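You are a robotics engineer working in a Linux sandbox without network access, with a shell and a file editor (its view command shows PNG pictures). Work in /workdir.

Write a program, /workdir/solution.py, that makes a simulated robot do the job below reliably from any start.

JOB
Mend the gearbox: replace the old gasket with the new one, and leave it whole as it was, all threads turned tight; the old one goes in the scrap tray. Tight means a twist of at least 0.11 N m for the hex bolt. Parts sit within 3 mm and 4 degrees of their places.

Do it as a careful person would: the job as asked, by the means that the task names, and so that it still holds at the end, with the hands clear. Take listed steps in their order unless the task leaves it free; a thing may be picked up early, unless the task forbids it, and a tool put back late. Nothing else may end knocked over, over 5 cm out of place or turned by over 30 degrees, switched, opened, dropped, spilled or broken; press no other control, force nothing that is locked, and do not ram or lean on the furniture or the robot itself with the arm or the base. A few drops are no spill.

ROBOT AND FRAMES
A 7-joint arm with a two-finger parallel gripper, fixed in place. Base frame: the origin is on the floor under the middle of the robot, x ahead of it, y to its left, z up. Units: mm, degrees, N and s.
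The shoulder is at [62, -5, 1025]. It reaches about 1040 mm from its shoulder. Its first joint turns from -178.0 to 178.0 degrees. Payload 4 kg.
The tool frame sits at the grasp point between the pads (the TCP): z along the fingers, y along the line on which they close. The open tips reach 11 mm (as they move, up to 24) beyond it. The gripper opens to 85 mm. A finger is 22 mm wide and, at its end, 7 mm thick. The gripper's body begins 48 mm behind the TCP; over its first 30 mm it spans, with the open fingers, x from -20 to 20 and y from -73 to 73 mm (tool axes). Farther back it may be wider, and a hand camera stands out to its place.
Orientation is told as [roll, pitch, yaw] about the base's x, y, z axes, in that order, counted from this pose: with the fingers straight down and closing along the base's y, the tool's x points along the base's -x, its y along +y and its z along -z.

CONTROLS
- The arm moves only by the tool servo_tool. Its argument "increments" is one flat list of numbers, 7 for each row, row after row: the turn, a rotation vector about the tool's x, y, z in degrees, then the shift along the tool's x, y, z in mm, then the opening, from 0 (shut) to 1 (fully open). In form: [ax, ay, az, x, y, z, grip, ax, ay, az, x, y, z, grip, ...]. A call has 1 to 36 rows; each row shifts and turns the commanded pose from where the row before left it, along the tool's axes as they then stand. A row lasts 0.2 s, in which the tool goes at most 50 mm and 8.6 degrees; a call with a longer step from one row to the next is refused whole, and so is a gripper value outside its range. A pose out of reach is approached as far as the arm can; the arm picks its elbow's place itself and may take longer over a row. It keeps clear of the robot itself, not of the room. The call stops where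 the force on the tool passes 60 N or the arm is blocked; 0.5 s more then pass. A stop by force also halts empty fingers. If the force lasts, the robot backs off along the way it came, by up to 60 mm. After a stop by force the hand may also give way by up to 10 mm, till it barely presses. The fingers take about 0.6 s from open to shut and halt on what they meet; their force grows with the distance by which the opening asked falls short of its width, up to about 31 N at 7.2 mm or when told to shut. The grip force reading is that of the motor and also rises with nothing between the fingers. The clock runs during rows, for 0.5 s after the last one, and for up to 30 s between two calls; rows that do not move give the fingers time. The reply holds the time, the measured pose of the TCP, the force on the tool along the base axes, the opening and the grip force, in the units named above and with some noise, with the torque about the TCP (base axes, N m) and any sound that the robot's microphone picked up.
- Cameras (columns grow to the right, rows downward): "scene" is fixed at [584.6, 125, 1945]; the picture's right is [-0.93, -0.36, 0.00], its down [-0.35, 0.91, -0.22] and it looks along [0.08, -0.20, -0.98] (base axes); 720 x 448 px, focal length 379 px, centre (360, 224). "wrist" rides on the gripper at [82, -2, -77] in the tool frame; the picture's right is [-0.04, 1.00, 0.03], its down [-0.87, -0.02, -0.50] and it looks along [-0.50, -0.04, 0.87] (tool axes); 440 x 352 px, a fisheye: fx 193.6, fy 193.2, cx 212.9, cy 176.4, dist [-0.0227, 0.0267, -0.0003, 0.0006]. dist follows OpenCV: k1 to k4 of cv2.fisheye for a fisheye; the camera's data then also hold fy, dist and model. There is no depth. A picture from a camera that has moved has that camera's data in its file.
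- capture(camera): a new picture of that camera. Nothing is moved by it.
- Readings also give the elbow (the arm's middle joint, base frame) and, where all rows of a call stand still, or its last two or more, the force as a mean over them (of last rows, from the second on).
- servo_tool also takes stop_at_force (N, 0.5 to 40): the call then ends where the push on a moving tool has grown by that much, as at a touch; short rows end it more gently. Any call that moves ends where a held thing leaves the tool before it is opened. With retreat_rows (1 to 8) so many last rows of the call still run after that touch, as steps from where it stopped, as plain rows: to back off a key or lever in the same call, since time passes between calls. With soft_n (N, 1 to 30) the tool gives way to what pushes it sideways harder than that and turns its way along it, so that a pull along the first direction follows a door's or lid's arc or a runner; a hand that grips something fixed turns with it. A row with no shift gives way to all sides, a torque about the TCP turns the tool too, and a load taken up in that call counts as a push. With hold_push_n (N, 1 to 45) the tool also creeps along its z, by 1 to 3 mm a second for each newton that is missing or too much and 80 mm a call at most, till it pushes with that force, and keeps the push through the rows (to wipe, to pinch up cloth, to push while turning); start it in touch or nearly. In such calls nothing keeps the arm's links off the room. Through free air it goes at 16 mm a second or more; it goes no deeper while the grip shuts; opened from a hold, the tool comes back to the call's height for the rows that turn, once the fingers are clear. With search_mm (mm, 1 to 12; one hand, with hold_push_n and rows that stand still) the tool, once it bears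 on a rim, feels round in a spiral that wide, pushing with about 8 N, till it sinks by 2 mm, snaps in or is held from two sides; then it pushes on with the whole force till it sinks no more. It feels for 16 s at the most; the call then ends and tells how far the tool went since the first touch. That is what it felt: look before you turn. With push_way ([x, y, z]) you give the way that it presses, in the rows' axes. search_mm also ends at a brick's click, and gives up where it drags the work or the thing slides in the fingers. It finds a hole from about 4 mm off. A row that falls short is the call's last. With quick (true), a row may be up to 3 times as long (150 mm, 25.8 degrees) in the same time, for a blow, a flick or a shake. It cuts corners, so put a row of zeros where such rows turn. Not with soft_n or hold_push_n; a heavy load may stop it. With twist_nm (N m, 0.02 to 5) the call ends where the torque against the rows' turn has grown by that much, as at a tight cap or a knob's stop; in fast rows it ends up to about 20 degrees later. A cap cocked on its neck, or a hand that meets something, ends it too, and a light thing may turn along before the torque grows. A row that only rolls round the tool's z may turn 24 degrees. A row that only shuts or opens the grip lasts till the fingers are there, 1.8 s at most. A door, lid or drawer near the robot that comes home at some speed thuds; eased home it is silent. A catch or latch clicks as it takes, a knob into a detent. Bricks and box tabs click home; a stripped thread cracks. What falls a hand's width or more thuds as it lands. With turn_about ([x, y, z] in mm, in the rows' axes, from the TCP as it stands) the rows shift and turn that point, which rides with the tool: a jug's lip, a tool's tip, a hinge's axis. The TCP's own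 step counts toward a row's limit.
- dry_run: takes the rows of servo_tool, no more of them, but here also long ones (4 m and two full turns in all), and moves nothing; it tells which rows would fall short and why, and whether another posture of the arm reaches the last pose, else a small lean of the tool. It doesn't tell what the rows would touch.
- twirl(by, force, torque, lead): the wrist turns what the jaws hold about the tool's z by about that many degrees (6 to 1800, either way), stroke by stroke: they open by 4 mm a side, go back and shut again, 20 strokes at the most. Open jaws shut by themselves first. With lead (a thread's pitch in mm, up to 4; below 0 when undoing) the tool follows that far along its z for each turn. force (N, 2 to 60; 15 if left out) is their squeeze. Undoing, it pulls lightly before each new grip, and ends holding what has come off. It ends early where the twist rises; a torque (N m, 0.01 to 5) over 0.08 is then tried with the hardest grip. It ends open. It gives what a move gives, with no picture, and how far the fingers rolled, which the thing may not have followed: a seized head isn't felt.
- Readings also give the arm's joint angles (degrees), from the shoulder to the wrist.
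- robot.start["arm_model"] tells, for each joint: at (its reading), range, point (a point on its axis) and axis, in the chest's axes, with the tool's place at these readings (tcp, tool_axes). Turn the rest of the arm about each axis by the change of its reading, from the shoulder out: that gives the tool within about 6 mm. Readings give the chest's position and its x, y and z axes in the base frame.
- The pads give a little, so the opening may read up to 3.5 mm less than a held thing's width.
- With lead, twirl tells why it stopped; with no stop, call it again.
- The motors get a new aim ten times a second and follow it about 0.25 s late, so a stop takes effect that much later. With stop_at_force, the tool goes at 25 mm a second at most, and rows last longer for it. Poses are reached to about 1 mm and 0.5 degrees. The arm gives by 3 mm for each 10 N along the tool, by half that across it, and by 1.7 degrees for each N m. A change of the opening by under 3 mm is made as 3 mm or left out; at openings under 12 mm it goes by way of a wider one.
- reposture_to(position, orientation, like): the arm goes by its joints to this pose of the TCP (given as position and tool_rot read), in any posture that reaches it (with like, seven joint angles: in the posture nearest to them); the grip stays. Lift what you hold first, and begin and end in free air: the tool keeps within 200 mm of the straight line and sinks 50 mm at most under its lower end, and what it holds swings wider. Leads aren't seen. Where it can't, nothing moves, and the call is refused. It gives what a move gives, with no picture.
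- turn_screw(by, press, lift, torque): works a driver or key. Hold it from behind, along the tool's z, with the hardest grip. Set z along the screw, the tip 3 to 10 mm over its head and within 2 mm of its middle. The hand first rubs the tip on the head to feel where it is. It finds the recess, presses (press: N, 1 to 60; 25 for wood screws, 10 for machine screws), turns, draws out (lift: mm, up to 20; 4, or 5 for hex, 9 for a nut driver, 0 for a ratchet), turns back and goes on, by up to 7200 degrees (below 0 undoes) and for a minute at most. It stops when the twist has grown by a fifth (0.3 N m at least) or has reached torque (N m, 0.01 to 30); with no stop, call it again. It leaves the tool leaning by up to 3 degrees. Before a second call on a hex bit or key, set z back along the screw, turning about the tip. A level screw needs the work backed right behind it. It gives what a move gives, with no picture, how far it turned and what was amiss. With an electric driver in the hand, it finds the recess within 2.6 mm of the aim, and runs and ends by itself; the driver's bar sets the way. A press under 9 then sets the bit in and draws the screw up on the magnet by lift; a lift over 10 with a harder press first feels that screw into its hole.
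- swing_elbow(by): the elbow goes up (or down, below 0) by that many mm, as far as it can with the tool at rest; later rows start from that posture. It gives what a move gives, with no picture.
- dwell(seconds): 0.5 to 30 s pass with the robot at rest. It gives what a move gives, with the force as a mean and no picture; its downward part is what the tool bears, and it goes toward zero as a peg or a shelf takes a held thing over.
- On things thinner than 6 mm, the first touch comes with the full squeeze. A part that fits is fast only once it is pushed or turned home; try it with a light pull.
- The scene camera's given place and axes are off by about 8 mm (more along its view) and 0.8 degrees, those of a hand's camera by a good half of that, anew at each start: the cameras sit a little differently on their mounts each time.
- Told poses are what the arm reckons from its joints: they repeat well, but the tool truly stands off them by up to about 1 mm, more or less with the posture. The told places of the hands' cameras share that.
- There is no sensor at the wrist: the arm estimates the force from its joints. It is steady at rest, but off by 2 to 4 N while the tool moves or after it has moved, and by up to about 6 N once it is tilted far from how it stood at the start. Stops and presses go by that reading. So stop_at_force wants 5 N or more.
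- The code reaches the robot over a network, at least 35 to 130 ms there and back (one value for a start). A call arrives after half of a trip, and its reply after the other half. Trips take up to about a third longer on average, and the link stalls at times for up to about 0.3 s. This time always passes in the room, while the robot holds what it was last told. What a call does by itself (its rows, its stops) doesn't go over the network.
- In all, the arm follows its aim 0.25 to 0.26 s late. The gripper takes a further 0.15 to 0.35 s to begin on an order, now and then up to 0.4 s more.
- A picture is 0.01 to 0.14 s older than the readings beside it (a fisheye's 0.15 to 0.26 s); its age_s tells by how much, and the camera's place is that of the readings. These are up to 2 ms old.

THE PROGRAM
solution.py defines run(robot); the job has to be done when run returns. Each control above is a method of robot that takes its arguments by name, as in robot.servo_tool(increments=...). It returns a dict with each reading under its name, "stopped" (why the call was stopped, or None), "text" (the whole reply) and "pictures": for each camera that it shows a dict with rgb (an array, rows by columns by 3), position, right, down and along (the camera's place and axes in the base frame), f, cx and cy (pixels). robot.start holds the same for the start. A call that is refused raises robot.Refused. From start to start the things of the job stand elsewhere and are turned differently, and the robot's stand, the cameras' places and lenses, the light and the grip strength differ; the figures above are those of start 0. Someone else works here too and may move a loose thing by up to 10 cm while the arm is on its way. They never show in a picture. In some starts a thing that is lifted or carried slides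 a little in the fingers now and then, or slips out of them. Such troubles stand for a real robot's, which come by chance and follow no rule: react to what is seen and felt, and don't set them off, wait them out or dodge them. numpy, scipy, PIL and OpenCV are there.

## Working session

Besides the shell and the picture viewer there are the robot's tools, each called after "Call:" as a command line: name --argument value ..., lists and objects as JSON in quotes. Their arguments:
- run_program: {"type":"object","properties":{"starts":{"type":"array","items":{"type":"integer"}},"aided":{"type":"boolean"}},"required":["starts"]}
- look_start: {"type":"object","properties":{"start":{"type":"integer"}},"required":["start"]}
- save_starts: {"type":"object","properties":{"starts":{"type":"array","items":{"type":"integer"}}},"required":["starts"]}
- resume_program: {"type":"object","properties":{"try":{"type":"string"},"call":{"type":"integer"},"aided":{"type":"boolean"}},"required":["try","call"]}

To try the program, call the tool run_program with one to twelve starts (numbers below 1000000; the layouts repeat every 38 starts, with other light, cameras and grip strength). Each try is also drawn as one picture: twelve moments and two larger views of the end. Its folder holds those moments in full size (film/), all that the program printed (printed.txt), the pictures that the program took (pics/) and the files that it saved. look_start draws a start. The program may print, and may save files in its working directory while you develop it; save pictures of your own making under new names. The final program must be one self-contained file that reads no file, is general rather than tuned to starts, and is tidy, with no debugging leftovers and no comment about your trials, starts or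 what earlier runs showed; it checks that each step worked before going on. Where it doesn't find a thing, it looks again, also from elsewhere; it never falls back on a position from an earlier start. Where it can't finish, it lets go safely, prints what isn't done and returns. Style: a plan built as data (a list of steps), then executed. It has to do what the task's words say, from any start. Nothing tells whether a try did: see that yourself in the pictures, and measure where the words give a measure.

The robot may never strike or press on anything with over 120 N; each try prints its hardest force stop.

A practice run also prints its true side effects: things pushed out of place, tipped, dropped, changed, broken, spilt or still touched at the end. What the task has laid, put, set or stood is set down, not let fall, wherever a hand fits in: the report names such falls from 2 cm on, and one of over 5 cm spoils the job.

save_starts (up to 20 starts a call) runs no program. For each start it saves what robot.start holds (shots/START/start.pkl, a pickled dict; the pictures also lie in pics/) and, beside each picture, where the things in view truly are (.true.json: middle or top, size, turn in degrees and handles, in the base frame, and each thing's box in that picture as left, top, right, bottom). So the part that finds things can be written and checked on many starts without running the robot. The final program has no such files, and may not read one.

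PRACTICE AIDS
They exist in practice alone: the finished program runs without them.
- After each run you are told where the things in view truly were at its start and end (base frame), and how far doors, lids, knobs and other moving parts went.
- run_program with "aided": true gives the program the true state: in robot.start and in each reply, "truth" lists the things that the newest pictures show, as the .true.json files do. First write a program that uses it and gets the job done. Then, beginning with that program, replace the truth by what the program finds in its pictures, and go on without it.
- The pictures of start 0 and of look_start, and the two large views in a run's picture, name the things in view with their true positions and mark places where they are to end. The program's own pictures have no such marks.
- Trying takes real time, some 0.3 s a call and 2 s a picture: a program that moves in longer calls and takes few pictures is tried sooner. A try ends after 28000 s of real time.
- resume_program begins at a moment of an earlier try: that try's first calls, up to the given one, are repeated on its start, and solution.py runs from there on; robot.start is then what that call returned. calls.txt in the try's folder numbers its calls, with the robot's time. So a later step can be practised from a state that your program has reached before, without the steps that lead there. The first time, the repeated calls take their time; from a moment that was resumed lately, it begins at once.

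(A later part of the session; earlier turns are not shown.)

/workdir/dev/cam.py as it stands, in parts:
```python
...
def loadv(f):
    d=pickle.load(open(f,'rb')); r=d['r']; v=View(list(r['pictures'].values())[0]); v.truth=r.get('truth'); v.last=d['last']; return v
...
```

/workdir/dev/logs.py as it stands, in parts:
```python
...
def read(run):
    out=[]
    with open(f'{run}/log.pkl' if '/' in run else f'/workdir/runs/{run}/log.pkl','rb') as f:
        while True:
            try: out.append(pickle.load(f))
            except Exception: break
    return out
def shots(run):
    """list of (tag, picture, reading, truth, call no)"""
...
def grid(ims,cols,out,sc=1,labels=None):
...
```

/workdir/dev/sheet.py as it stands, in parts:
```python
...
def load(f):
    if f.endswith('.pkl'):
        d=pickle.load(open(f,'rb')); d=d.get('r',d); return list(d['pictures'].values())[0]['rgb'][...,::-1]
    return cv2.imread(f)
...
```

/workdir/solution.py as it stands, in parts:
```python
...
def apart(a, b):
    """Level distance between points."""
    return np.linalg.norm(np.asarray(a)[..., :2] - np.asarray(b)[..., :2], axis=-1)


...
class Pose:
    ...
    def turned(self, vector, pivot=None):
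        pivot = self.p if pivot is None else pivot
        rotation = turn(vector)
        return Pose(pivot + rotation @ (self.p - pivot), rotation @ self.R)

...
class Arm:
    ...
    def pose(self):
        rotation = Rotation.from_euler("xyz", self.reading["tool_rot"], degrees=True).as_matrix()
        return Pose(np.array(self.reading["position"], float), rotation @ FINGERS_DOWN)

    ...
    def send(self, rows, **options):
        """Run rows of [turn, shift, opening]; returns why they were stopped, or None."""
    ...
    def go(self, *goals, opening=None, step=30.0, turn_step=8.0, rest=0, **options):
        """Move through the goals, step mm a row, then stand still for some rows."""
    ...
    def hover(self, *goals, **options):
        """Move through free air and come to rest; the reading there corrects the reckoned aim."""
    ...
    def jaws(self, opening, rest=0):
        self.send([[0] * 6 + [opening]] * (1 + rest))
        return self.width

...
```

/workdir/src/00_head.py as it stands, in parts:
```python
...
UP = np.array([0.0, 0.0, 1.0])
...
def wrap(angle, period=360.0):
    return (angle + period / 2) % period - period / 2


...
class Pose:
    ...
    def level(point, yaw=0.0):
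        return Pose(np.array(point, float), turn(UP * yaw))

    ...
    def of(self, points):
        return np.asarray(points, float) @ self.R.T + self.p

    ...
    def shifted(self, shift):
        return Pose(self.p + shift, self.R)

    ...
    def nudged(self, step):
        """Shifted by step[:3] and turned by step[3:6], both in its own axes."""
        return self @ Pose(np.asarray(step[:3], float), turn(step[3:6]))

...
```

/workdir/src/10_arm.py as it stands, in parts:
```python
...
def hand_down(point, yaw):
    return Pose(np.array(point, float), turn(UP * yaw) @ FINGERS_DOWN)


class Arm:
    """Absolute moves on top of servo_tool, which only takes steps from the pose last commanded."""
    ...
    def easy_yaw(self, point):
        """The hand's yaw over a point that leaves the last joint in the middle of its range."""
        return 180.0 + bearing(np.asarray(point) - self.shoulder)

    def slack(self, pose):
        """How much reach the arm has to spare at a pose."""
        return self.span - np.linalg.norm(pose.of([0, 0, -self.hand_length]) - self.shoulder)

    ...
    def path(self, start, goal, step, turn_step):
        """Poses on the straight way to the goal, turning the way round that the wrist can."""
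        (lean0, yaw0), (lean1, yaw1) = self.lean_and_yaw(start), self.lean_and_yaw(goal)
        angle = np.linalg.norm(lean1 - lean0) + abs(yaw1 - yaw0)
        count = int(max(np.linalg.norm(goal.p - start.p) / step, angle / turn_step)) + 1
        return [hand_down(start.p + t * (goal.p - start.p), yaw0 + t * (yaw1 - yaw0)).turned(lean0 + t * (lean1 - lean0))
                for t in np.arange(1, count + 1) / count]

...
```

```bash
cd /workdir && python3 tmp/fitg.py && python3 tmp/fitb.py && python3 - <<'E'
import sys; sys.path.insert(0,'dev')
from logs import *
S=shots('012_start3')
print([(s[0],s[4]) for s in S])
grid([s[1]['rgb'] for s in S[:12]],4,'tmp/b.png',1,[s[0] for s in S[:12]])
E
cat dev/base.py dev/ex4.py dev/ex6.py dev/ex7.py; ls runs/*/ | head -150
```

```text
1 mount [ 5.98 -0.69  5.31 -0.34  0.41 -0.34] len 158.8 [157.0, 129.0, 2.0] rms 0.16 err [-0.21 -0.25  0.36] 0.2
2 mount [-1.83  2.33  1.08  0.13  0.11  0.35] len 162.5 [161.0, 133.0, 2.0] rms 0.15 err [-0.54  0.01 -0.67] -0.4
3 mount [-2.47 -5.01  5.09 -0.44 -0.15 -0.12] len 159.7 [159.0, 131.0, 2.0] rms 0.15 err [ 0.34  0.47 -0.63] 0.1
4 mount [ 2.42  1.65  0.84  0.07 -0.32 -0.01] len 166.2 [164.0, 136.0, 2.0] rms 0.17 err [ 0.62  0.79 -0.49] 0.2
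5 mount [-2.41 -3.75 -4.29  0.5   0.2   0.02] len 159.7 [158.0, 130.0, 2.0] rms 0.19 err [ 0.04 -0.33  0.9 ] -0.2
6 mount [3.05 1.81 0.14 0.12 0.9  0.2 ] len 158.4 [156.0, 129.0, 1.0] rms 0.19 err [-0.67 -0.31 -1.12] 0.2
{'ub': -24.55, 'Rb': 48.68, 'us': 38.72, 'Rs': 37.53, 'band': 7.89, 'eye': 9.19, 'hole': 4.19, 'pin_hole': 3.89, 'Au': -56.74, 'Av': 41.15, 'Bu': -56.78, 'Bv': -41.19, 'Cu': 58.1, 'Cv': 36.19, 'Du': 58.12, 'Dv': -36.27, 'P1u': -19.62, 'P1v': 47.27, 'P2u': 75.14, 'P2v': -0.03, 'tu': -9.68, 'tw': 11.4, 'tv': -72.92, 'tr': 6.9}
[-62.5  -44.31  33.62] [0.44 0.49 0.87] 31.95897435897436 35.15
[-62.5   37.97  33.4 ] [0.52 0.56 0.79] 31.95897435897436 34.955128205128204
[ 52.31 -39.46  33.55] [0.47 0.57 0.77] 32.300000000000004 35.27547169811321
[52.33 32.98 33.53] [0.4  0.42 0.84] 31.95897435897436 35.27547169811321
[53.55 39.82 17.69] [0.42 0.4  0.92]
1 s 1.008 1.008 disc [ 1.5   0.63 41.25] 1.00 ['98.3/-0.2/0.7', '98.2/-0.7/0.4', '70.0/-0.2/0.7', '69.9/-0.2/0.6']
2 s 1.031 1.033 disc [ 1.23  0.4  40.03] 1.00 ['98.4/-0.8/0.5', '100.6/-0.7/0.4', '70.5/-0.3/0.8', '69.6/-0.2/0.5']
3 s 1.014 1.021 disc [ 1.37 -0.51 40.64] 1.00 ['100.1/-0.3/0.6', '98.9/-0.6/0.4', '70.3/-0.5/0.9', '70.8/0.3/0.1']
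4 s 1.055 1.053 disc [ 0.86 -0.08 40.66] 1.00 ['98.9/-0.2/0.6', '97.7/-0.2/0.3', '70.0/-0.3/0.8', '70.1/-0.2/0.5']
5 s 1.014 1.014 disc [ 1.58 -0.48 42.03] 1.00 ['99.4/0.1/0.5', '98.0/0.0/0.5', '70.1/0.1/0.9', '77.4/-1.8/0.0']
6 s 1.005 1.001 disc [ 0.76 -0.31 39.46] 0.98 ['98.4/-0.1/0.7', '99.2/0.5/0.4', '70.6/0.4/0.8', '69.7/0.3/0.5']
[('over', 3), ('over', 5), ('gask', 7), ('gask', 9), ('gask', 11), ('gask', 13), ('gear', 16), ('gear', 18), ('gear', 20), ('gear', 22), ('pre', 24), ('held', 29), ('held', 35), ('bench', 40), ('bench', 42), ('held', 47)]
import numpy as np, cv2, pickle, time
from scipy.spatial.transform import Rotation as Rot
R0=np.diag([-1.,1.,-1.])
def rot(roll=0,pitch=0,yaw=0): return Rot.from_euler('xyz',[roll,pitch,yaw],degrees=True).as_matrix()@R0
def rpy(R): return Rot.from_matrix(R@R0.T).as_euler('xyz',degrees=True)
def RZ(a): return Rot.from_euler('z',a,degrees=True).as_matrix()
def RY(a): return Rot.from_euler('y',a,degrees=True).as_matrix()
def RX(a): return Rot.from_euler('x',a,degrees=True).as_matrix()
class Arm:
    def __init__(s,robot):
        s.r=robot; s.last=robot.start; s.grip=min(1,robot.start.get('width',85)/85); s.n=0; s.log=[]
    @property
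    def p(s): return np.array(s.last['position'],float)
    @property
    def R(s): return rot(*s.last['tool_rot'])
    def note(s,tag,r):
        if 'position' in r: s.last=r
        print(tag,'t',r.get('t'),'p',r.get('position'),'r',r.get('tool_rot'),'F',r.get('contact_force'),'T',r.get('ft_torque'),'w',r.get('width'),'gf',r.get('gripper_force'),(r.get('stopped') or '')[:70],r.get('sound') or '')
        return r
    def rows(s,p,R=None,grip=None,step=40,turn=8,p0=None,Ra=None):
        p0=s.p if p0 is None else p0; Ra=s.R if Ra is None else Ra
        R=Ra if R is None else R
        if grip is not None: s.grip=grip
        p=np.array(p,float)
        rv=Rot.from_matrix(Ra.T@R).as_rotvec(degrees=True)
        n=max(1,int(np.ceil(max(np.linalg.norm(p-p0)/step,np.linalg.norm(rv)/turn))))
        out=[];Rc=Ra
        for i in range(n):
            d=Rc.T@(p-p0)/n
            out.append([*(rv/n),*d,s.grip]); Rc=Rc@Rot.from_rotvec(rv/n,degrees=True).as_matrix()
        return out
    def move(s,p,R=None,grip=None,step=40,turn=8,**kw):
        rows=s.rows(p,R,grip,step,turn)
        for i in range(0,len(rows),36):
            r=s.note('move',s.r.servo_tool(increments=[float(v) for row in rows[i:i+36] for v in row],**kw))
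            if r['stopped']: break
        return r
    def setgrip(s,g,n=1):
        s.grip=g
        return s.note('grip',s.r.servo_tool(increments=[0,0,0,0,0,0,g]*n))
    def repost(s,p,R,like=None):
        kw={} if like is None else dict(like=[float(v) for v in like])
        return s.note('repost',s.r.reposture_to(position=[float(v) for v in p],orientation=[float(v) for v in rpy(R)],**kw))
    def cap(s,name,cam='wrist'):
        r=s.r.capture(camera=cam)
        pickle.dump(dict(r=r,last={k:v for k,v in s.last.items() if k!='pictures'}),open(f'{name}.pkl','wb'))
        return r
def things(r):
    T={}
    tr=r['truth']
    if isinstance(tr,dict): tr=tr.get('things',tr)
    for t in tr: T.setdefault(t['name'],[]).append(t)
    return T
def show(r,names=('hex bolt','side cover'),near=None):
    for t in r['truth']:
        if t['name'] in names and (near is None or np.hypot(*(np.array(t['centre'][:2])-near))<30): print('    ',t['name'],t.get('centre'),t['yaw'],t.get('tilt'),t.get('foot_top_z'))
def roll(a,deg,g,step=24,**kw):
    n=int(np.ceil(abs(deg)/step))
    return a.note('roll%d'%deg,a.r.servo_tool(increments=[0,0,deg/n,0,0,0,g]*n,**kw))
def look(a,name,target,yaw,pitch,dist):
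    R=RZ(yaw)@rot(0,pitch,0)
    along=R@np.array([-0.5,-0.04,0.87]); up=-R@np.array([-0.87,-0.02,-0.5])
    d=along*np.cos(0.2)+up*np.sin(0.2)
    cam=np.array(target)-d*dist
    p=cam-R@np.array([82,-2,-77])
    a.move(p,R); a.setgrip(a.grip)
    return a.cap(name)
def run(robot):
    a=Arm(robot)
    r=a.repost([450,0,1100],rot(0,0,180),like=[0,15,0,80,0,85,0])
    a.move([600,-40,1000],rot(0,0,180),grip=.35)
    T=things(a.cap('top'))
    for i in range(8):
        a.note('fw',robot.servo_tool(increments=[0,0,0,20,20,20,.35]*2))
        a.note('bk',robot.servo_tool(increments=[0,0,0,-5,-5,-5,.35]*8+[0,0,0,0,0,0,.35]*3))
    for b in T['hex bolt']:
        x,y,_=b['centre']; top=b['foot_top_z'][1]
        P=np.array([x,y,top+50]); R=rot(0,0,35)
        a.move(P,R,grip=.3); P[2]=top+16; a.move(P,R,step=10)
        for i in range(8):
            a.note('stroke',robot.servo_tool(increments=[0]*7+[0,0,-12,0,0,-1/25*(i<6),0]*25))
            a.note('return',robot.servo_tool(increments=[0]*6+[.3]+[0,0,12,0,0,0,.3]*25))
        a.move(a.p+[0,0,35]); show(a.cap('b'))
    c=T['side cover'][0]
    a.move([c['centre'][0]-2,c['centre'][1]+6,945],rot(0,0,185),grip=.8)
    show(a.cap('c'))
def run(robot):
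    a=Arm(robot); a.note('z',robot.dwell(seconds=0.5)); a.grip=.3
    R=rot(0,0,155)
    for i,(x,y) in enumerate([(668,24),(585,17),(673,-93),(599.5,-99)]):
        a.move([x,y,945],R,grip=.3)
        a.move([x,y,905],R,step=15)
        a.setgrip(0)
        a.move([x,y,960],R,step=15)
        q=[600+30*i,-245+40*(i%2)]
        a.move([*q,960],R)
        a.move([*q,870],R)
        a.move([*q,850],R,step=2,stop_at_force=5)
        a.setgrip(.3)
        a.move([*q,945],R)
    show(a.cap('b'))
    R=rot(0,0,185)
    a.move([633,-37,945],R,grip=.8)
    a.move([633,-37,900],R,step=10)
    a.setgrip(0); show(a.cap('c0'),['side cover','old gasket'])
    for k in range(6):
        a.note('up',robot.servo_tool(increments=[0,0,0,0,0,-2,0]))
    show(a.cap('c1'),['side cover','old gasket'])
    a.move([633,-37,950],R,step=10); show(a.cap('c2'),['side cover','old gasket'])
def gframe(t):
    y=np.radians(t['yaw']); u=np.array([np.cos(y),np.sin(y)]); v=np.array([-u[1],u[0]])
    o=np.array(t['centre'][:2])-5.5*u+8.3*v
    return lambda a,b:o+a*u+b*v
def run(robot):
    a=Arm(robot); a.note('z',robot.dwell(seconds=0.5)); a.grip=0
    R=rot(0,0,185); G=['old gasket']; N=['new gasket']
    a.move([690,200,950],R); a.move([715,215,870],R); a.move([715,215,835],R,step=2,stop_at_force=8); a.setgrip(.8); a.move([710,210,920],R)
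    a.move([568.8,-33.2,920],R,grip=.45); a.move([568.8,-33.2,868],R,step=15); a.setgrip(0); show(a.cap('o0'),G)
    a.move([568.8,-33.2,882],R,step=3); show(a.cap('o1'),G)
    a.move([568.8,-33.2,920],R,step=10); show(a.cap('o2'),G)
    robot.dwell(seconds=10); show(a.cap('o3'),G)
    a.move([588,-235,920],R); a.move([588,-235,840],R); a.move([588,-235,815],R,step=2,stop_at_force=6); show(a.cap('o4'),G)
    a.setgrip(.45); a.move([588,-235,880],R); r=a.cap('o5'); show(r,G)
    # pinch off the tray floor
    q=gframe(things(r)['old gasket'][0])(-10,-62)
    a.move([*q,835],R,grip=.36); a.move([*q,815],R,step=1,stop_at_force=6); a.setgrip(0); a.move([*q,850],R,step=5);show(a.cap('o6'),G)
    a.move([*q,815],R,step=2,stop_at_force=6); a.setgrip(.45); a.move([*q,950],R)
    # band of the new gasket
    a.move([540,280,950],R); r=a.cap('n0'); t=things(r)['new gasket'][0]
    q=gframe(t)(12,38.5); R=rot(0,0,t['yaw']-10.5)
    a.move([*q,880],R,grip=.3); a.move([*q,832],R,step=10); a.setgrip(0); show(a.cap('n1'),N)
    a.move([*q,880],R,step=10); show(a.cap('n2'),N); robot.dwell(seconds=10); show(a.cap('n3'),N)
    R2=RZ(170)@R; a.move([*q,880],R2); show(a.cap('n4'),N)
runs/002_start1/:
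pics

runs/004_start0/:
b0.pkl
calls.txt
film
film.png
g0.pkl
g1.pkl
g2.pkl
g3.pkl
n0.pkl
n1.pkl
n2.pkl
pics
printed.txt
solution.py

runs/006_start0/:
a0.pkl
a1.pkl
b0.pkl
b1.pkl
b2.pkl
calls.txt
film
film.png
pics
printed.txt
solution.py

runs/007_start0/:
b.pkl
calls.txt
film
film.png
leaf.pkl
pics
printed.txt
solution.py

runs/008_start0/:
b.pkl
c.pkl
calls.txt
film
film.png
pics
printed.txt
solution.py
top.pkl

runs/009_start0/:
c0.pkl
c1.pkl
c2.pkl
c3.pkl
c4.pkl
c5.pkl
calls.txt
film
film.png
h0.pkl
h1.pkl
h2.pkl
pics
printed.txt
solution.py

runs/010_start0/:
b.pkl
c0.pkl
c1.pkl
c2.pkl
calls.txt
film
film.png
pics
printed.txt
solution.py

runs/011_start0/:
calls.txt
film
film.png
n0.pkl
n1.pkl
n2.pkl
n3.pkl
n4.pkl
o0.pkl
o1.pkl
o2.pkl
o3.pkl
o4.pkl
o5.pkl
o6.pkl
pics
printed.txt
solution.py

runs/012_start1/:
calls.txt
film
film.png
log.pkl
pics
printed.txt
solution.py

runs/012_start2/:
calls.txt
film
film.png
log.pkl
pics
printed.txt
solution.py

runs/012_start3/:
calls.txt
film
film.png
log.pkl
pics
printed.txt
solution.py

runs/012_start4/:
calls.txt
film
film.png
log.pkl
pics
printed.txt
solution.py

runs/012_start5/:
calls.txt
film
film.png
log.pkl
pics
printed.txt
solution.py

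runs/012_start6/:
calls.txt
film
```

View /workdir/tmp/b.png

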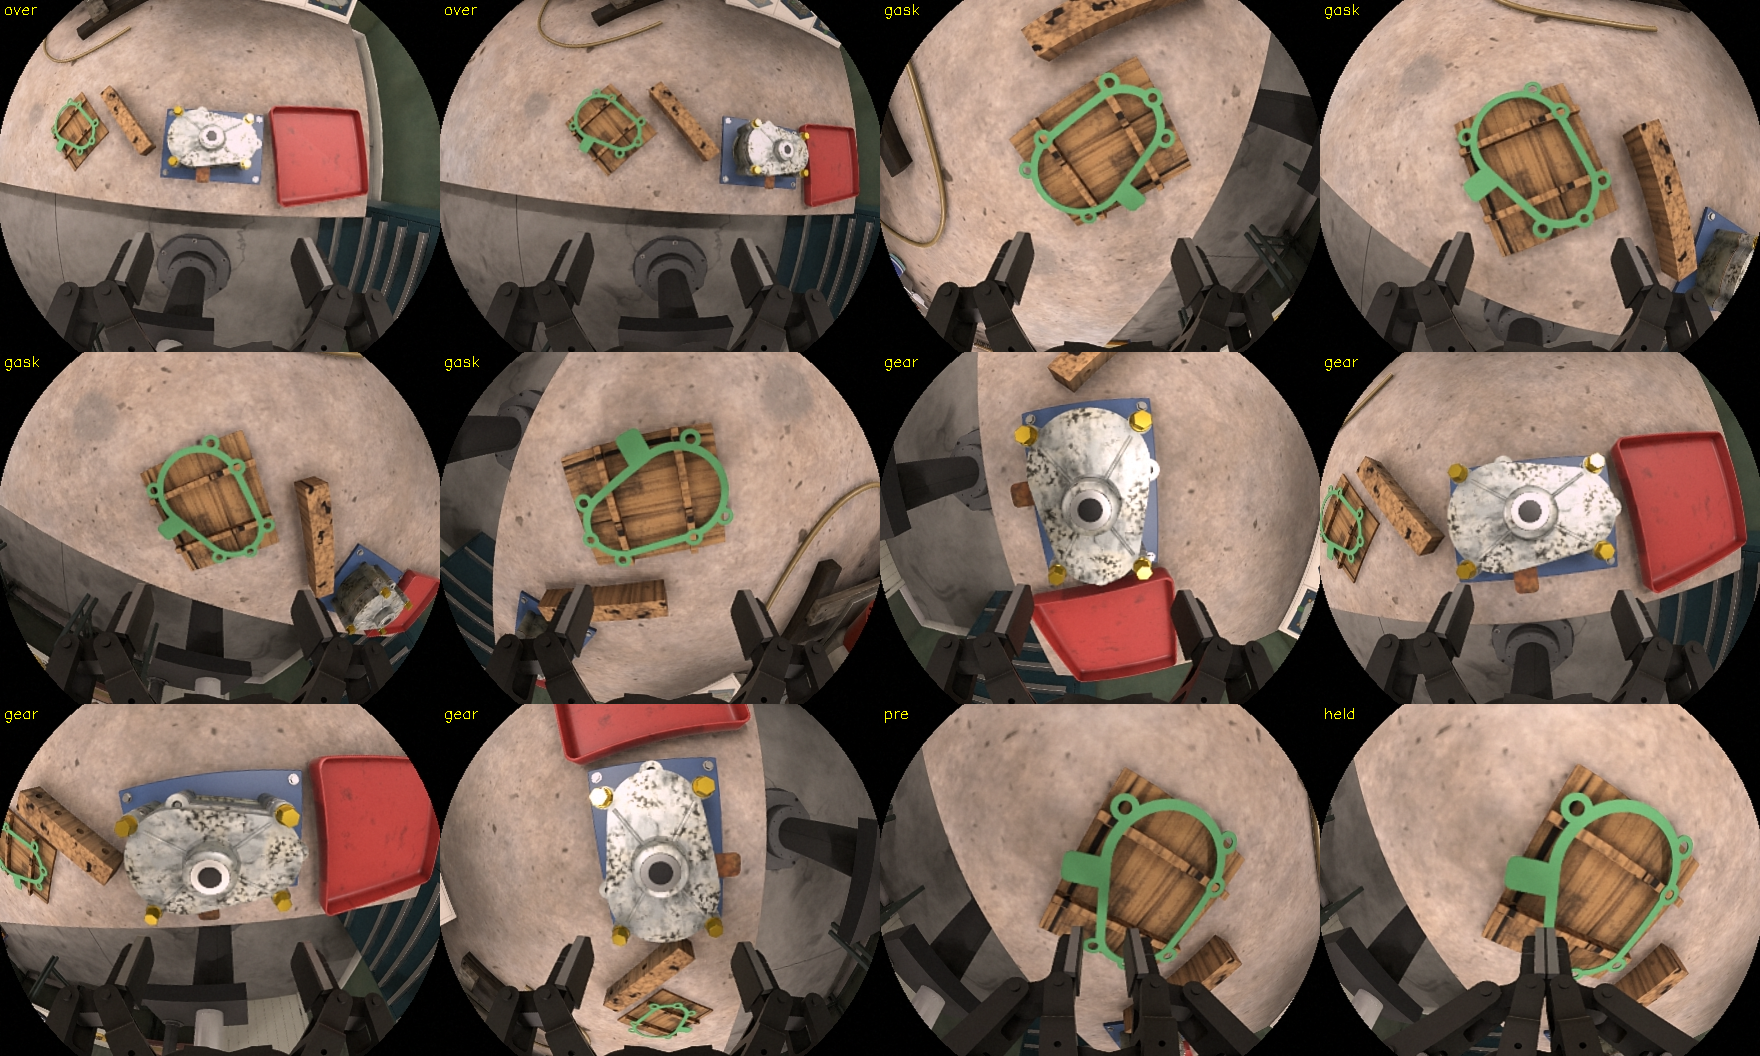

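```bash
cd /workdir && python3 - <<'E'
import sys; sys.path.insert(0,'dev')
from logs import grid
from cam import *
L=['006_start0/a1','006_start0/b2','009_start0/h0','009_start0/h1','010_start0/b','010_start0/c0','010_start0/c2','011_start0/o0','011_start0/o2','011_start0/o5','009_start0/c5','009_start0/h2']
grid([loadv(f'runs/{l}.pkl').rgb for l in L],4,'tmp/b.png',1,L)
E
```

```text
(no output)
```

View /workdir/tmp/b.png

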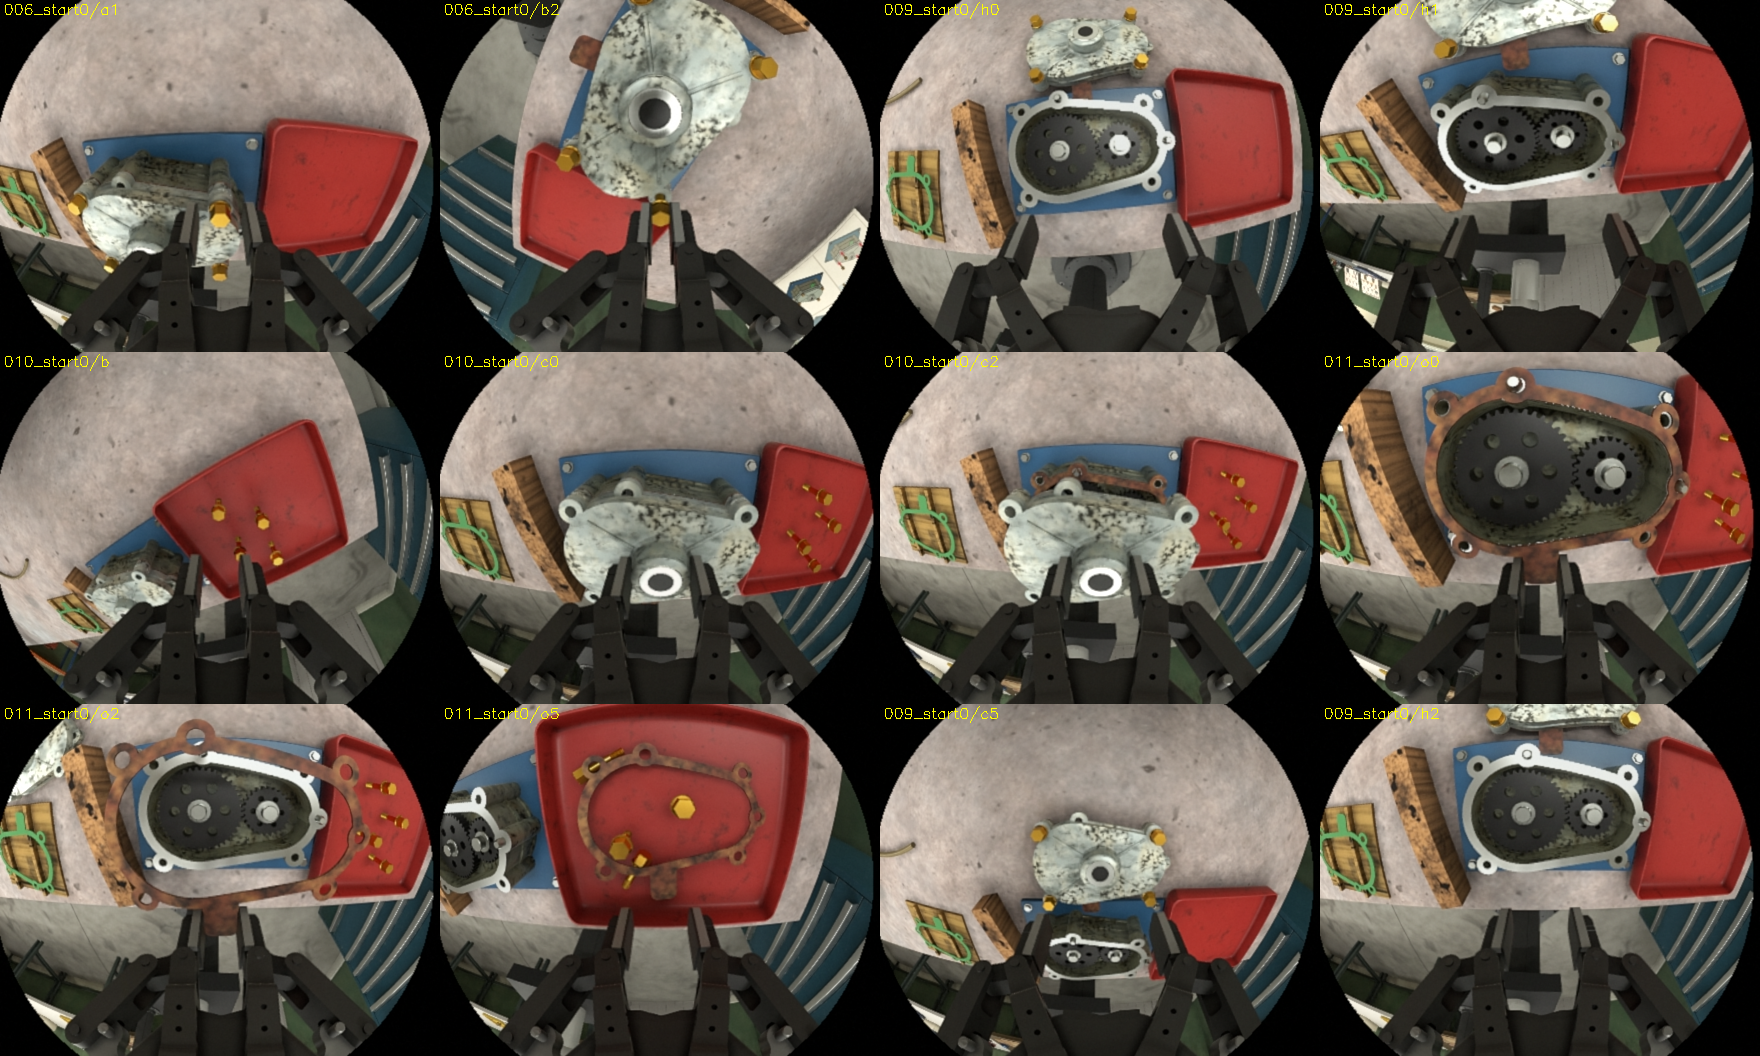

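```bash
cd /workdir && cat > tmp/reach.py <<'E'
import sys,json,pickle; sys.path.insert(0,'dev')
for f in ('00_head','10_arm','20_view'): exec(open(f'src/{f}.py').read())
class R: pass
for st in range(38):
    T=sum([json.load(open(f'shots/{st}/pics/000_{c}.true.json'))['things'] for c in('scene','wrist')],[])
    r=R(); r.start=pickle.load(open(f'shots/{st}/start.pkl','rb')); a=Arm(r)
    g=lambda n:[t for t in T if t['name']==n][0]
    c=g('side cover'); s=c['size'][0]/155.8
    F=Pose.level([*c['centre'][:2],c['foot_top_z'][0]],c['yaw']).nudged([-5.75*s,-3.2*s,0,0,0,0])
    sl=[]
    for u,v in ((-56.76,41.16),(58.1,36.22)):
        p=F.of(np.array([u,v,32.4])*s); h=hand_down(p+UP*23,180); 
        sl.append((round(a.slack(h)),round(a.slack(h.shifted(UP*32)))))
    n=g('new gasket'); N=Pose.level(n['centre'],n['yaw']).nudged([-5.5*s,8.3*s,0,0,0,0]); tab=N.of([-9.7*s,-62*s,0])
    t=g('scrap')
    print(st,'box',np.round(F.p[:2]),sl,'gask',np.round(N.p[:2]),round(N.yaw),'tab slack',round(a.slack(hand_down(tab+UP*18,0))),'relyaw',round(wrap(N.yaw-90-a.easy_yaw(tab))),'tray',np.round(t['top'][:2]),round(t.get('yaw',0)))
print(a.span,a.hand_length,sorted({t['name'] for t in T}))
print(g('gasket rest'),g('scrap'))
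E
python3 tmp/reach.py
```

```text
0 box [631. -37.] [(97, 87), (86, 76)] gask [569. 275.] 80 tab slack 101 relyaw 146 tray [ 643. -245.] -85
1 box [ 542. -148.] [(166, 154), (146, 135)] gask [590. 174.] 36 tab slack 152 relyaw 114 tray [ 561. -397.] -104
2 box [690. -13.] [(31, 21), (39, 29)] gask [735. 336.] 71 tab slack -67 relyaw 138 tray [ 708. -275.] -103
3 box [ 667. -103.] [(56, 47), (45, 36)] gask [707. 230.] -120 tab slack 70 relyaw -54 tray [ 666. -341.] -82
4 box [617. -54.] [(98, 88), (102, 91)] gask [676. 270.] -61 tab slack 117 relyaw 5 tray [ 602. -292.] -109
5 box [543. -73.] [(182, 170), (164, 153)] gask [596. 222.] -121 tab slack 170 relyaw -59 tray [ 571. -303.] -97
6 box [591. -32.] [(130, 118), (123, 112)] gask [641. 311.] 56 tab slack 41 relyaw 123 tray [ 686. -264.] -96
7 box [671.   7.] [(49, 40), (62, 53)] gask [719. 331.] -97 tab slack 35 relyaw -37 tray [ 746. -235.] -50
8 box [543. -38.] [(177, 165), (172, 160)] gask [576. 300.] 131 tab slack 64 relyaw -169 tray [ 585. -270.] -93
9 box [ 560. -129.] [(150, 138), (131, 119)] gask [614. 175.] 123 tab slack 78 relyaw -165 tray [ 591. -381.] -99
10 box [608.  21.] [(116, 105), (113, 103)] gask [561. 364.] -55 tab slack 169 relyaw -2 tray [ 673. -203.] -77
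11 box [ 664. -143.] [(57, 47), (41, 32)] gask [729. 202.] -133 tab slack 48 relyaw -65 tray [ 712. -383.] -72
12 box [706. -78.] [(23, 13), (11, 2)] gask [731. 209.] -94 tab slack 76 relyaw -24 tray [ 745. -319.] -79
13 box [561. -93.] [(159, 148), (147, 136)] gask [621. 203.] -92 tab slack 179 relyaw -25 tray [ 552. -351.] -100
14 box [ 584. -136.] [(121, 110), (110, 99)] gask [665. 167.] -98 tab slack 150 relyaw -27 tray [ 616. -380.] -77
15 box [635. -57.] [(89, 78), (78, 67)] gask [649. 248.] 63 tab slack 50 relyaw 135 tray [ 687. -301.] -80
16 box [668. -78.] [(57, 46), (42, 32)] gask [664. 212.] -90 tab slack 137 relyaw -22 tray [ 713. -313.] -75
17 box [549. -27.] [(170, 159), (171, 160)] gask [538. 306.] 133 tab slack 94 relyaw -170 tray [ 568. -270.] -93
18 box [ 652. -118.] [(72, 62), (56, 47)] gask [599. 170.] 80 tab slack 108 relyaw 156 tray [ 661. -373.] -110
19 box [ 668. -109.] [(49, 39), (44, 35)] gask [708. 195.] 44 tab slack 25 relyaw 122 tray [ 649. -361.] -107
20 box [696.  14.] [(26, 16), (36, 27)] gask [770. 347.] -104 tab slack -25 relyaw -44 tray [ 724. -229.] -94
21 box [663.  39.] [(55, 45), (67, 57)] gask [700. 346.] 107 tab slack -62 relyaw 170 tray [ 703. -185.] -81
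22 box [ 647. -181.] [(53, 43), (38, 28)] gask [732.  86.] 60 tab slack -2 relyaw 147 tray [ 633. -421.] -97
23 box [550.  -0.] [(172, 160), (167, 156)] gask [562. 303.] -98 tab slack 178 relyaw -44 tray [ 641. -221.] -91
24 box [705. -60.] [(16, 6), (13, 3)] gask [715. 267.] 136 tab slack -46 relyaw -157 tray [ 701. -297.] -104
25 box [670. -43.] [(55, 45), (54, 44)] gask [729. 231.] 82 tab slack -34 relyaw 156 tray [ 706. -292.] -101
26 box [616. -54.] [(107, 97), (98, 88)] gask [656. 252.] 85 tab slack 25 relyaw 155 tray [ 613. -299.] -88
27 box [577. -41.] [(146, 135), (139, 128)] gask [630. 246.] 123 tab slack 41 relyaw -170 tray [ 609. -270.] -85
28 box [584. -42.] [(130, 119), (136, 124)] gask [691. 287.] -136 tab slack 40 relyaw -76 tray [ 648. -266.] -95
29 box [537.  84.] [(164, 153), (180, 167)] gask [588. 373.] 127 tab slack 15 relyaw -178 tray [ 577. -149.] -77
30 box [565. 113.] [(136, 125), (154, 143)] gask [497. 409.] 136 tab slack 64 relyaw -177 tray [ 562. -129.] -82
31 box [603.  -2.] [(113, 102), (122, 111)] gask [649. 269.] 102 tab slack 18 relyaw 169 tray [ 632. -227.] -91
32 box [552.  60.] [(160, 149), (175, 163)] gask [573. 360.] -96 tab slack 137 relyaw -46 tray [ 619. -177.] -98
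33 box [ 683. -136.] [(35, 25), (24, 15)] gask [709. 202.] 94 tab slack -13 relyaw 169 tray [ 658. -389.] -94
34 box [595. -68.] [(124, 113), (119, 108)] gask [592. 257.] -81 tab slack 186 relyaw -20 tray [ 620. -321.] -88
35 box [532. -84.] [(182, 170), (174, 162)] gask [591. 235.] 118 tab slack 79 relyaw -175 tray [ 582. -327.] -74
36 box [ 641. -104.] [(82, 72), (68, 58)] gask [698. 207.] -120 tab slack 88 relyaw -53 tray [ 648. -337.] -91
37 box [697.  -6.] [(22, 13), (32, 22)] gask [788. 274.] -95 tab slack 1 relyaw -29 tray [ 676. -239.] -100
735.2677898750349 309.5 ['hex bolt', 'new gasket', 'old gasket', 'scrap', 'side cover']Traceback (most recent call last):
  File "/workdir/tmp/reach.py", line 18, in <module>
    print(g('gasket rest'),g('scrap'))
          ~^^^^^^^^^^^^^^^
  File "/workdir/tmp/reach.py", line 7, in <lambda>
    g=lambda n:[t for t in T if t['name']==n][0]
               ~~~~~~~~~~~~~~~~~~~~~~~~~~~~~~^^^
IndexError: list index out of range
```

```bash
cd /workdir && cat > dev/logger.py <<'E'


# ---- development wrapper
import pickle as _pk, time as _tm
class _Log:
    def __init__(s,robot):
        s._r=robot; s.start=dict(robot.start); s.Refused=robot.Refused; s.f=open('log.pkl','wb'); s.truth={}; s.n=0
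        if 'position' not in s.start: s.start.update(robot.dwell(seconds=0.5))
        if 'arm_model' not in s.start:
            s.start['arm_model']=dict(point=[[60,0,0],[60,0,0],[0,0,0],[60,0,420.9],[0,0,0],[60,0,735.3]],tcp=[60,0,735.3+309.5])
        _pk.dump(('start',{},s.start),s.f); s._t(s.start)
    def _t(s,r):
        d={}
        for t in r.get('truth',[]): d.setdefault(t['name'],[]).append(t)
        s.truth.update(d)
    def __getattr__(s,name):
        fn=getattr(s._r,name)
        def call(**kw):
            r=fn(**kw); s.n+=1; _pk.dump((name,kw,r),s.f); s.f.flush(); s._t(r); return r
        return call
    def mark(s,tag): _pk.dump(('mark',{},tag),s.f)
_run=run
def run(robot):
    _run(_Log(robot))
E
cat > dev/ex9.py <<'E'
def run(robot):
    arm=Arm(robot); arm.opening=0
    def cap(tag): robot.mark(tag); return robot.capture(camera='wrist')
    def T(n): return robot.truth[n][0]
    def say(tag):
        r=arm.reading; print(tag,'t',r['t'],r['position'],r['tool_rot'],'F',r['contact_force'],'w',r['width'],(r['stopped'] or '')[:150])
    def cov(tag):
        cap(tag); c=T('side cover'); print('    cover',c['centre'],c['yaw'],c['tilt'],c['foot_top_z'])
    h=hand_down([633,-37,900],185)
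    for dx,dy,dyaw in ((0,0,0),(1.5,0,0),(0,-2.5,0),(3,2,0),(0,0,1.5),(0,0,-3)):
        g=h.shifted([dx,dy,0]).turned(UP*dyaw)
        arm.hover(g.shifted(UP*16)); cov('above %s'%((dx,dy,dyaw),)); arm.go(g.shifted(-UP*4),step=2,stop_at_force=10); say('down %s'%((dx,dy,dyaw),)); cov('down')
        if arm.pose.p[2]>901.5:
            arm.send([[0]*7]*10,hold_push_n=10,search_mm=5); say('search'); print(arm.reading['text'][:400]); cov('searched')
            arm.aim=arm.pose
        arm.go(arm.aim.shifted(UP*16),step=5)
    arm.hover(h.shifted(UP*16)); arm.go(h.shifted(-UP*4),step=2,stop_at_force=10); say('final'); cov('final')
E
cat src/*.py dev/ex9.py dev/logger.py > solution.py
```

```text
(no output)
```

Call:
resume_program --try "010_start0" --call 152 --aided true

```text
start 0: the program ran to its end; ended at 588 s after 37 calls; force stops 0; side effects: gc cover is still touched; picture: runs/013_start0/film.png
truly, at the start (base frame, mm): new gasket middle [578.0, 279.0, 813.0], turned 80.0 degrees; side cover middle [635.0, -43.0, 871.0], turned -85.0 degrees; hex bolt middle [673.0, -93.0, 863.0], turned -85.0 degrees; hex bolt middle [599.0, -99.0, 864.0], turned 83.0 degrees; old gasket middle [623.0, -44.0, 850.0], turned -85.0 degrees; scrap top [643.0, -245.0, 800.0], turned -85.0 degrees; gasket rest middle [574.0, 281.0, 804.0], turned -94.0 degrees; bolt block middle [608.0, 93.0, 816.0], turned 109.0 degrees
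truly, at the end (base frame, mm): new gasket middle [578.0, 279.0, 813.0], turned 80.0 degrees; side cover middle [635.0, -42.0, 871.0], turned -85.0 degrees; hex bolt middle [599.0, -245.0, 821.0], turned 156.0 degrees; hex bolt middle [628.0, -205.0, 821.0], turned -24.0 degrees; hex bolt middle [659.0, -245.0, 821.0], turned 154.0 degrees; hex bolt middle [689.0, -205.0, 821.0], turned -23.0 degrees; old gasket middle [623.0, -44.0, 850.0], turned -85.0 degrees; scrap top [643.0, -245.0, 800.0], turned -85.0 degrees; bolt block middle [608.0, 93.0, 816.0], turned 109.0 degrees; scrap tray middle [643.0, -245.0, 811.0], turned -85.0 degrees; gasket rest middle [574.0, 281.0, 804.0], turned -94.0 degrees
pped in row 8: the force on the tool changed by as much as was asked; the commanded pose now lies on the row's line, as far along as the tool got
    cover [637.0, -40.0, 878.0] -85.0 2 [855.0, 901.0]
search t 563.1 [633.2, -37.3, 901.9] [-0.3, 0.5, -174.9] F [1.0, 1.2, -3.9] w 40.0 stopped in row 10: it sank and bears again, or is held from two sides; the commanded pose is now the measured one
t: 563.1
position: [633.2, -37.3, 901.9]
tool_rot: [-0.3, 0.5, -174.9]
contact_force: [1.0, 1.2, -3.9]
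mean force: [-0.63, -0.4, 4.07]
ft_torque: [-0.21, 0.28, 0.05]
width: 40.0
gripper_force: 30.9
joint angles: [-2.6, 42.3, 2.7, 71.1, -2.5, 66.2, 10.7]
elbow: [343.0, -18.0, 1335.9]
joints allow a turn about the tool's z of: [220.0, -200.0]
the tool went since the first touch: [-3.2, -2.4, -5.2]
c
    cover [634.0, -42.0, 872.0] -85.0 1 [851.0, 894.0]
    cover [635.0, -42.0, 886.0] -84.0 1 [864.0, 908.0]
down (0, 0, 1.5) t 568.7 [633.5, -37.5, 901.3] [-0.7, 0.2, -174.0] F [1.5, -1.3, -0.7] w 40.0 stopped in row 10: the force on the tool changed by as much as was asked; the commanded pose now lies on the row's line, as far along as the tool got
    cover [635.0, -42.0, 871.0] -85.0 1 [851.0, 892.0]
    cover [634.0, -42.0, 886.0] -90.0 1 [864.0, 908.0]
down (0, 0, -3) t 574.2 [632.9, -36.7, 905.9] [0.2, 0.0, -178.3] F [-0.2, 1.1, -2.3] w 40.0 stopped in row 9: the force on the tool changed by as much as was asked; the commanded pose now lies on the row's line, as far along as the tool got
    cover [634.0, -42.0, 876.0] -90.0 4 [850.0, 902.0]
search t 582.0 [632.5, -38.3, 900.6] [-0.8, 0.6, -175.9] F [0.3, 1.6, -2.8] w 40.0 stopped in row 10: it sank and bears again, or is held from two sides; the commanded pose is now the measured one
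t: 582.0
position: [632.5, -38.3, 900.6]
tool_rot: [-0.8, 0.6, -175.9]
contact_force: [0.3, 1.6, -2.8]
mean force: [1.58, 0.85, 3.84]
ft_torque: [-0.35, 0.02, -0.2]
width: 40.0
gripper_force: 30.8
joint angles: [-3.1, 42.3, 2.5, 71.4, -2.8, 66.0, 10.2]
elbow: [342.0, -21.1, 1336.0]
joints allow a turn about the tool's z of: [220.0, -200.0]
the tool went since the first touch: [-0.4, -1.4, -5.3]
ch
    cover [635.0, -43.0, 871.0] -85.0 0 [851.0, 891.0]
final t 587.6 [632.4, -37.8, 901.0] [-0.6, 0.3, -175.0] F [0.0, -0.1, -1.4] w 40.0 stopped in row 10: the force on the tool changed by as much as was asked; the commanded pose now lies on the row's line, as far along as the tool got
    cover [635.0, -42.0, 871.0] -85.0 0 [851.0, 892.0]
```

```bash
cd /workdir && grep -E "^(down|search|final|    cover)" runs/013_start0/printed.txt | cut -c1-130 | head -20; python3 - <<'E'
import sys; sys.path.insert(0,'dev')
from logs import *
L=read('013_start0')
print([k for k in L[-2][2]])
E
```

```text
    cover [635.0, -42.0, 886.0] -85.0 0 [866.0, 907.0]
down (0, 0, 0) t 537.6 [633.7, -37.8, 900.6] [-0.2, 0.2, -174.9] F [-2.0, -0.7, 6.1] w 40.0 
    cover [635.0, -42.0, 871.0] -85.0 0 [851.0, 891.0]
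    cover [636.0, -42.0, 886.0] -85.0 1 [864.0, 908.0]
down (1.5, 0, 0) t 543.5 [634.1, -37.7, 900.6] [-0.2, 0.0, -174.9] F [0.2, -0.3, -0.8] w 40.0 stopped in row 10: the force on the 
    cover [635.0, -42.0, 871.0] -85.0 0 [851.0, 891.0]
    cover [634.0, -44.0, 886.0] -85.0 2 [864.0, 908.0]
down (0, -2.5, 0) t 549.3 [633.5, -38.3, 900.9] [-0.2, 0.3, -174.8] F [-0.3, 1.4, -3.8] w 40.0 stopped in row 10: the force on the
    cover [635.0, -43.0, 871.0] -85.0 0 [851.0, 891.0]
    cover [637.0, -40.0, 886.0] -85.0 1 [865.0, 906.0]
down (3, 2, 0) t 554.5 [636.0, -34.9, 907.4] [0.3, 0.4, -175.0] F [0.8, 1.0, -2.3] w 40.0 stopped in row 8: the force on the tool 
    cover [637.0, -40.0, 878.0] -85.0 2 [855.0, 901.0]
search t 563.1 [633.2, -37.3, 901.9] [-0.3, 0.5, -174.9] F [1.0, 1.2, -3.9] w 40.0 stopped in row 10: it sank and bears again, or 
    cover [634.0, -42.0, 872.0] -85.0 1 [851.0, 894.0]
    cover [635.0, -42.0, 886.0] -84.0 1 [864.0, 908.0]
down (0, 0, 1.5) t 568.7 [633.5, -37.5, 901.3] [-0.7, 0.2, -174.0] F [1.5, -1.3, -0.7] w 40.0 stopped in row 10: the force on the 
    cover [635.0, -42.0, 871.0] -85.0 1 [851.0, 892.0]
    cover [634.0, -42.0, 886.0] -90.0 1 [864.0, 908.0]
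down (0, 0, -3) t 574.2 [632.9, -36.7, 905.9] [0.2, 0.0, -178.3] F [-0.2, 1.1, -2.3] w 40.0 stopped in row 9: the force on the too
    cover [634.0, -42.0, 876.0] -90.0 4 [850.0, 902.0]
['f', 'i', 'n', 'a', 'l']
```

```bash
cd /workdir && tail -2 runs/013_start0/calls.txt | cut -c1-150; cat > dev/ex10.py <<'E'
def run(robot):
    arm=Arm(robot); arm.opening=0
    def cap(tag): robot.mark(tag); return robot.capture(camera='wrist')
    def say(tag):
        r=arm.reading; print(tag,'t',r['t'],r['position'],'Fz',r['contact_force'][2],'w',r['width'],(r['stopped'] or '')[:70], r.get('the tool went since the first touch',''))
    def bolt(tag):
        cap(tag); b=min(robot.truth['hex bolt'],key=lambda t:apart(t['centre'],arm.pose.p)); print('    bolt',b['centre'],b['yaw'],b['tilt'],b['foot_top_z']); return b
    arm.jaws(68); arm.go(arm.aim.shifted(UP*60))
    for (x,y),(hx,hy),off in zip(((599,-245),(628,-205),(659,-245),(689,-205)),((668,24),(585,17),(673,-93),(599.5,-99)),((0,0),(1.5,0),(0,2.5),(-2.5,2.5))):
        h=hand_down([x,y,858],155)
        arm.hover(h.shifted(UP*105),h.shifted(UP*25),opening=25); bolt('stand')
        arm.go(h,step=8); arm.jaws(0); arm.hover(h.shifted(UP*105)); bolt('held')
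        g=hand_down([hx+off[0],hy+off[1],905],155)
        arm.hover(g.shifted(UP*58),g.shifted(UP*32)); bolt('above')
        arm.go(g.shifted(-UP*4),step=2,stop_at_force=6); say('down %s'%(off,)); bolt('down')
        for k in range(2):
            if arm.pose.p[2]>909:
                arm.send([[0]*7]*10,hold_push_n=6,search_mm=5); say('search'); arm.aim=arm.pose; bolt('searched')
        arm.jaws(25); arm.hover(g.shifted(UP*58)); bolt('left')
E
cat src/*.py dev/ex10.py dev/logger.py > solution.py
```

```text
188 587.6 s servo_tool
189 587.7 s capture
```

Call:
resume_program --try "013_start0" --call 189 --aided true

```text
start 0: the program ran to its end; ended at 670 s after 58 calls; force stops 0; side effects: none; picture: runs/014_start0/film.png
truly, at the start (base frame, mm): new gasket middle [578.0, 279.0, 813.0], turned 80.0 degrees; side cover middle [635.0, -43.0, 871.0], turned -85.0 degrees; hex bolt middle [673.0, -93.0, 863.0], turned -85.0 degrees; hex bolt middle [599.0, -99.0, 864.0], turned 83.0 degrees; old gasket middle [623.0, -44.0, 850.0], turned -85.0 degrees; scrap top [643.0, -245.0, 800.0], turned -85.0 degrees; gasket rest middle [574.0, 281.0, 804.0], turned -94.0 degrees; bolt block middle [608.0, 93.0, 816.0], turned 109.0 degrees
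truly, at the end (base frame, mm): new gasket middle [578.0, 279.0, 813.0], turned 80.0 degrees; side cover middle [635.0, -42.0, 871.0], turned -85.0 degrees; hex bolt middle [668.0, 24.0, 870.0], turned 155.0 degrees; hex bolt middle [585.0, 17.0, 870.0], turned -26.0 degrees; hex bolt middle [673.0, -93.0, 870.0], turned 155.0 degrees; hex bolt middle [599.0, -99.0, 870.0], turned -25.0 degrees; old gasket middle [623.0, -43.0, 850.0], turned -85.0 degrees; scrap top [643.0, -245.0, 800.0], turned -85.0 degrees; scrap tray middle [643.0, -245.0, 811.0], turned -85.0 degrees; bolt block middle [608.0, 93.0, 816.0], turned 109.0 degrees; gasket rest middle [574.0, 281.0, 804.0], turned -94.0 degrees
truly, parts that move: fuel tap turns from 0 (shut) to 60 (open) degrees: 0.1 at the start, 0.1 to 0.1 on the way, 0.1 at the end; choke lever turns from 0 (shut) to 45 (open) degrees: -0 at the start, -0 to -0 on the way, -0 at the end; throttle lever turns from 0 (shut) to 30 (open) degrees: 0 at the start, 0 to 0 on the way, 0 at the end
    bolt [599.0, -245.0, 821.0] 156.0 0 [800.0, 842.0]
    bolt [599.0, -245.0, 927.0] 155.0 2 [906.0, 948.0]
    bolt [668.0, 24.0, 899.0] 155.0 2 [878.0, 920.0]
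down (0, 0) t 605.8 [668.2, 24.5, 907.9] Fz -0.3 w 12.4 stopped in row 18: the force on the tool changed by as much as was ask 
    bolt [668.0, 24.0, 870.0] 155.0 0 [849.0, 890.0]
    bolt [668.0, 24.0, 870.0] 155.0 0 [849.0, 890.0]
    bolt [628.0, -205.0, 821.0] -24.0 0 [800.0, 842.0]
    bolt [628.0, -206.0, 926.0] -26.0 1 [905.0, 947.0]
    bolt [587.0, 17.0, 900.0] -26.0 1 [879.0, 921.0]
down (1.5, 0) t 624.1 [585.7, 17.3, 906.6] Fz -0.6 w 12.4 stopped in row 18: the force on the tool changed by as much as was ask 
    bolt [585.0, 17.0, 870.0] -26.0 0 [849.0, 890.0]
    bolt [585.0, 17.0, 870.0] -26.0 0 [849.0, 890.0]
    bolt [659.0, -245.0, 821.0] 154.0 0 [800.0, 842.0]
    bolt [659.0, -245.0, 926.0] 154.0 1 [905.0, 947.0]
    bolt [673.0, -90.0, 900.0] 154.0 1 [879.0, 921.0]
down (0, 2.5) t 640.2 [673.5, -90.2, 928.9] Fz -0.7 w 12.4 stopped in row 8: the force on the tool changed by as much as was aske 
    bolt [673.0, -90.0, 892.0] 155.0 1 [871.0, 913.0]
search t 646.4 [673.1, -92.2, 905.9] Fz 1.6 w 12.4 stopped in row 10: it sank and bears again, or is held from two sides; [-0.4, -2.2, -23.0]
    bolt [673.0, -93.0, 870.0] 155.0 0 [849.0, 890.0]
    bolt [673.0, -93.0, 870.0] 155.0 0 [849.0, 890.0]
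    bolt [689.0, -205.0, 821.0] -23.0 0 [800.0, 842.0]
    bolt [689.0, -206.0, 926.0] -24.0 1 [905.0, 947.0]
    bolt [597.0, -97.0, 900.0] -24.0 1 [879.0, 921.0]
down (-2.5, 2.5) t 661.3 [597.3, -97.3, 929.1] Fz 0.6 w 12.4 stopped in row 7: the force on the tool changed by as much as was aske 
    bolt [597.0, -98.0, 892.0] -25.0 1 [871.0, 913.0]
search t 667.2 [598.6, -97.8, 907.0] Fz -0.8 w 12.4 stopped in row 10: it sank and bears again, or is held from two sides; [1.4, -0.5, -22.0]
    bolt [599.0, -99.0, 870.0] -25.0 0 [849.0, 890.0]
    bolt [599.0, -99.0, 870.0] -25.0 0 [849.0, 890.0]
```

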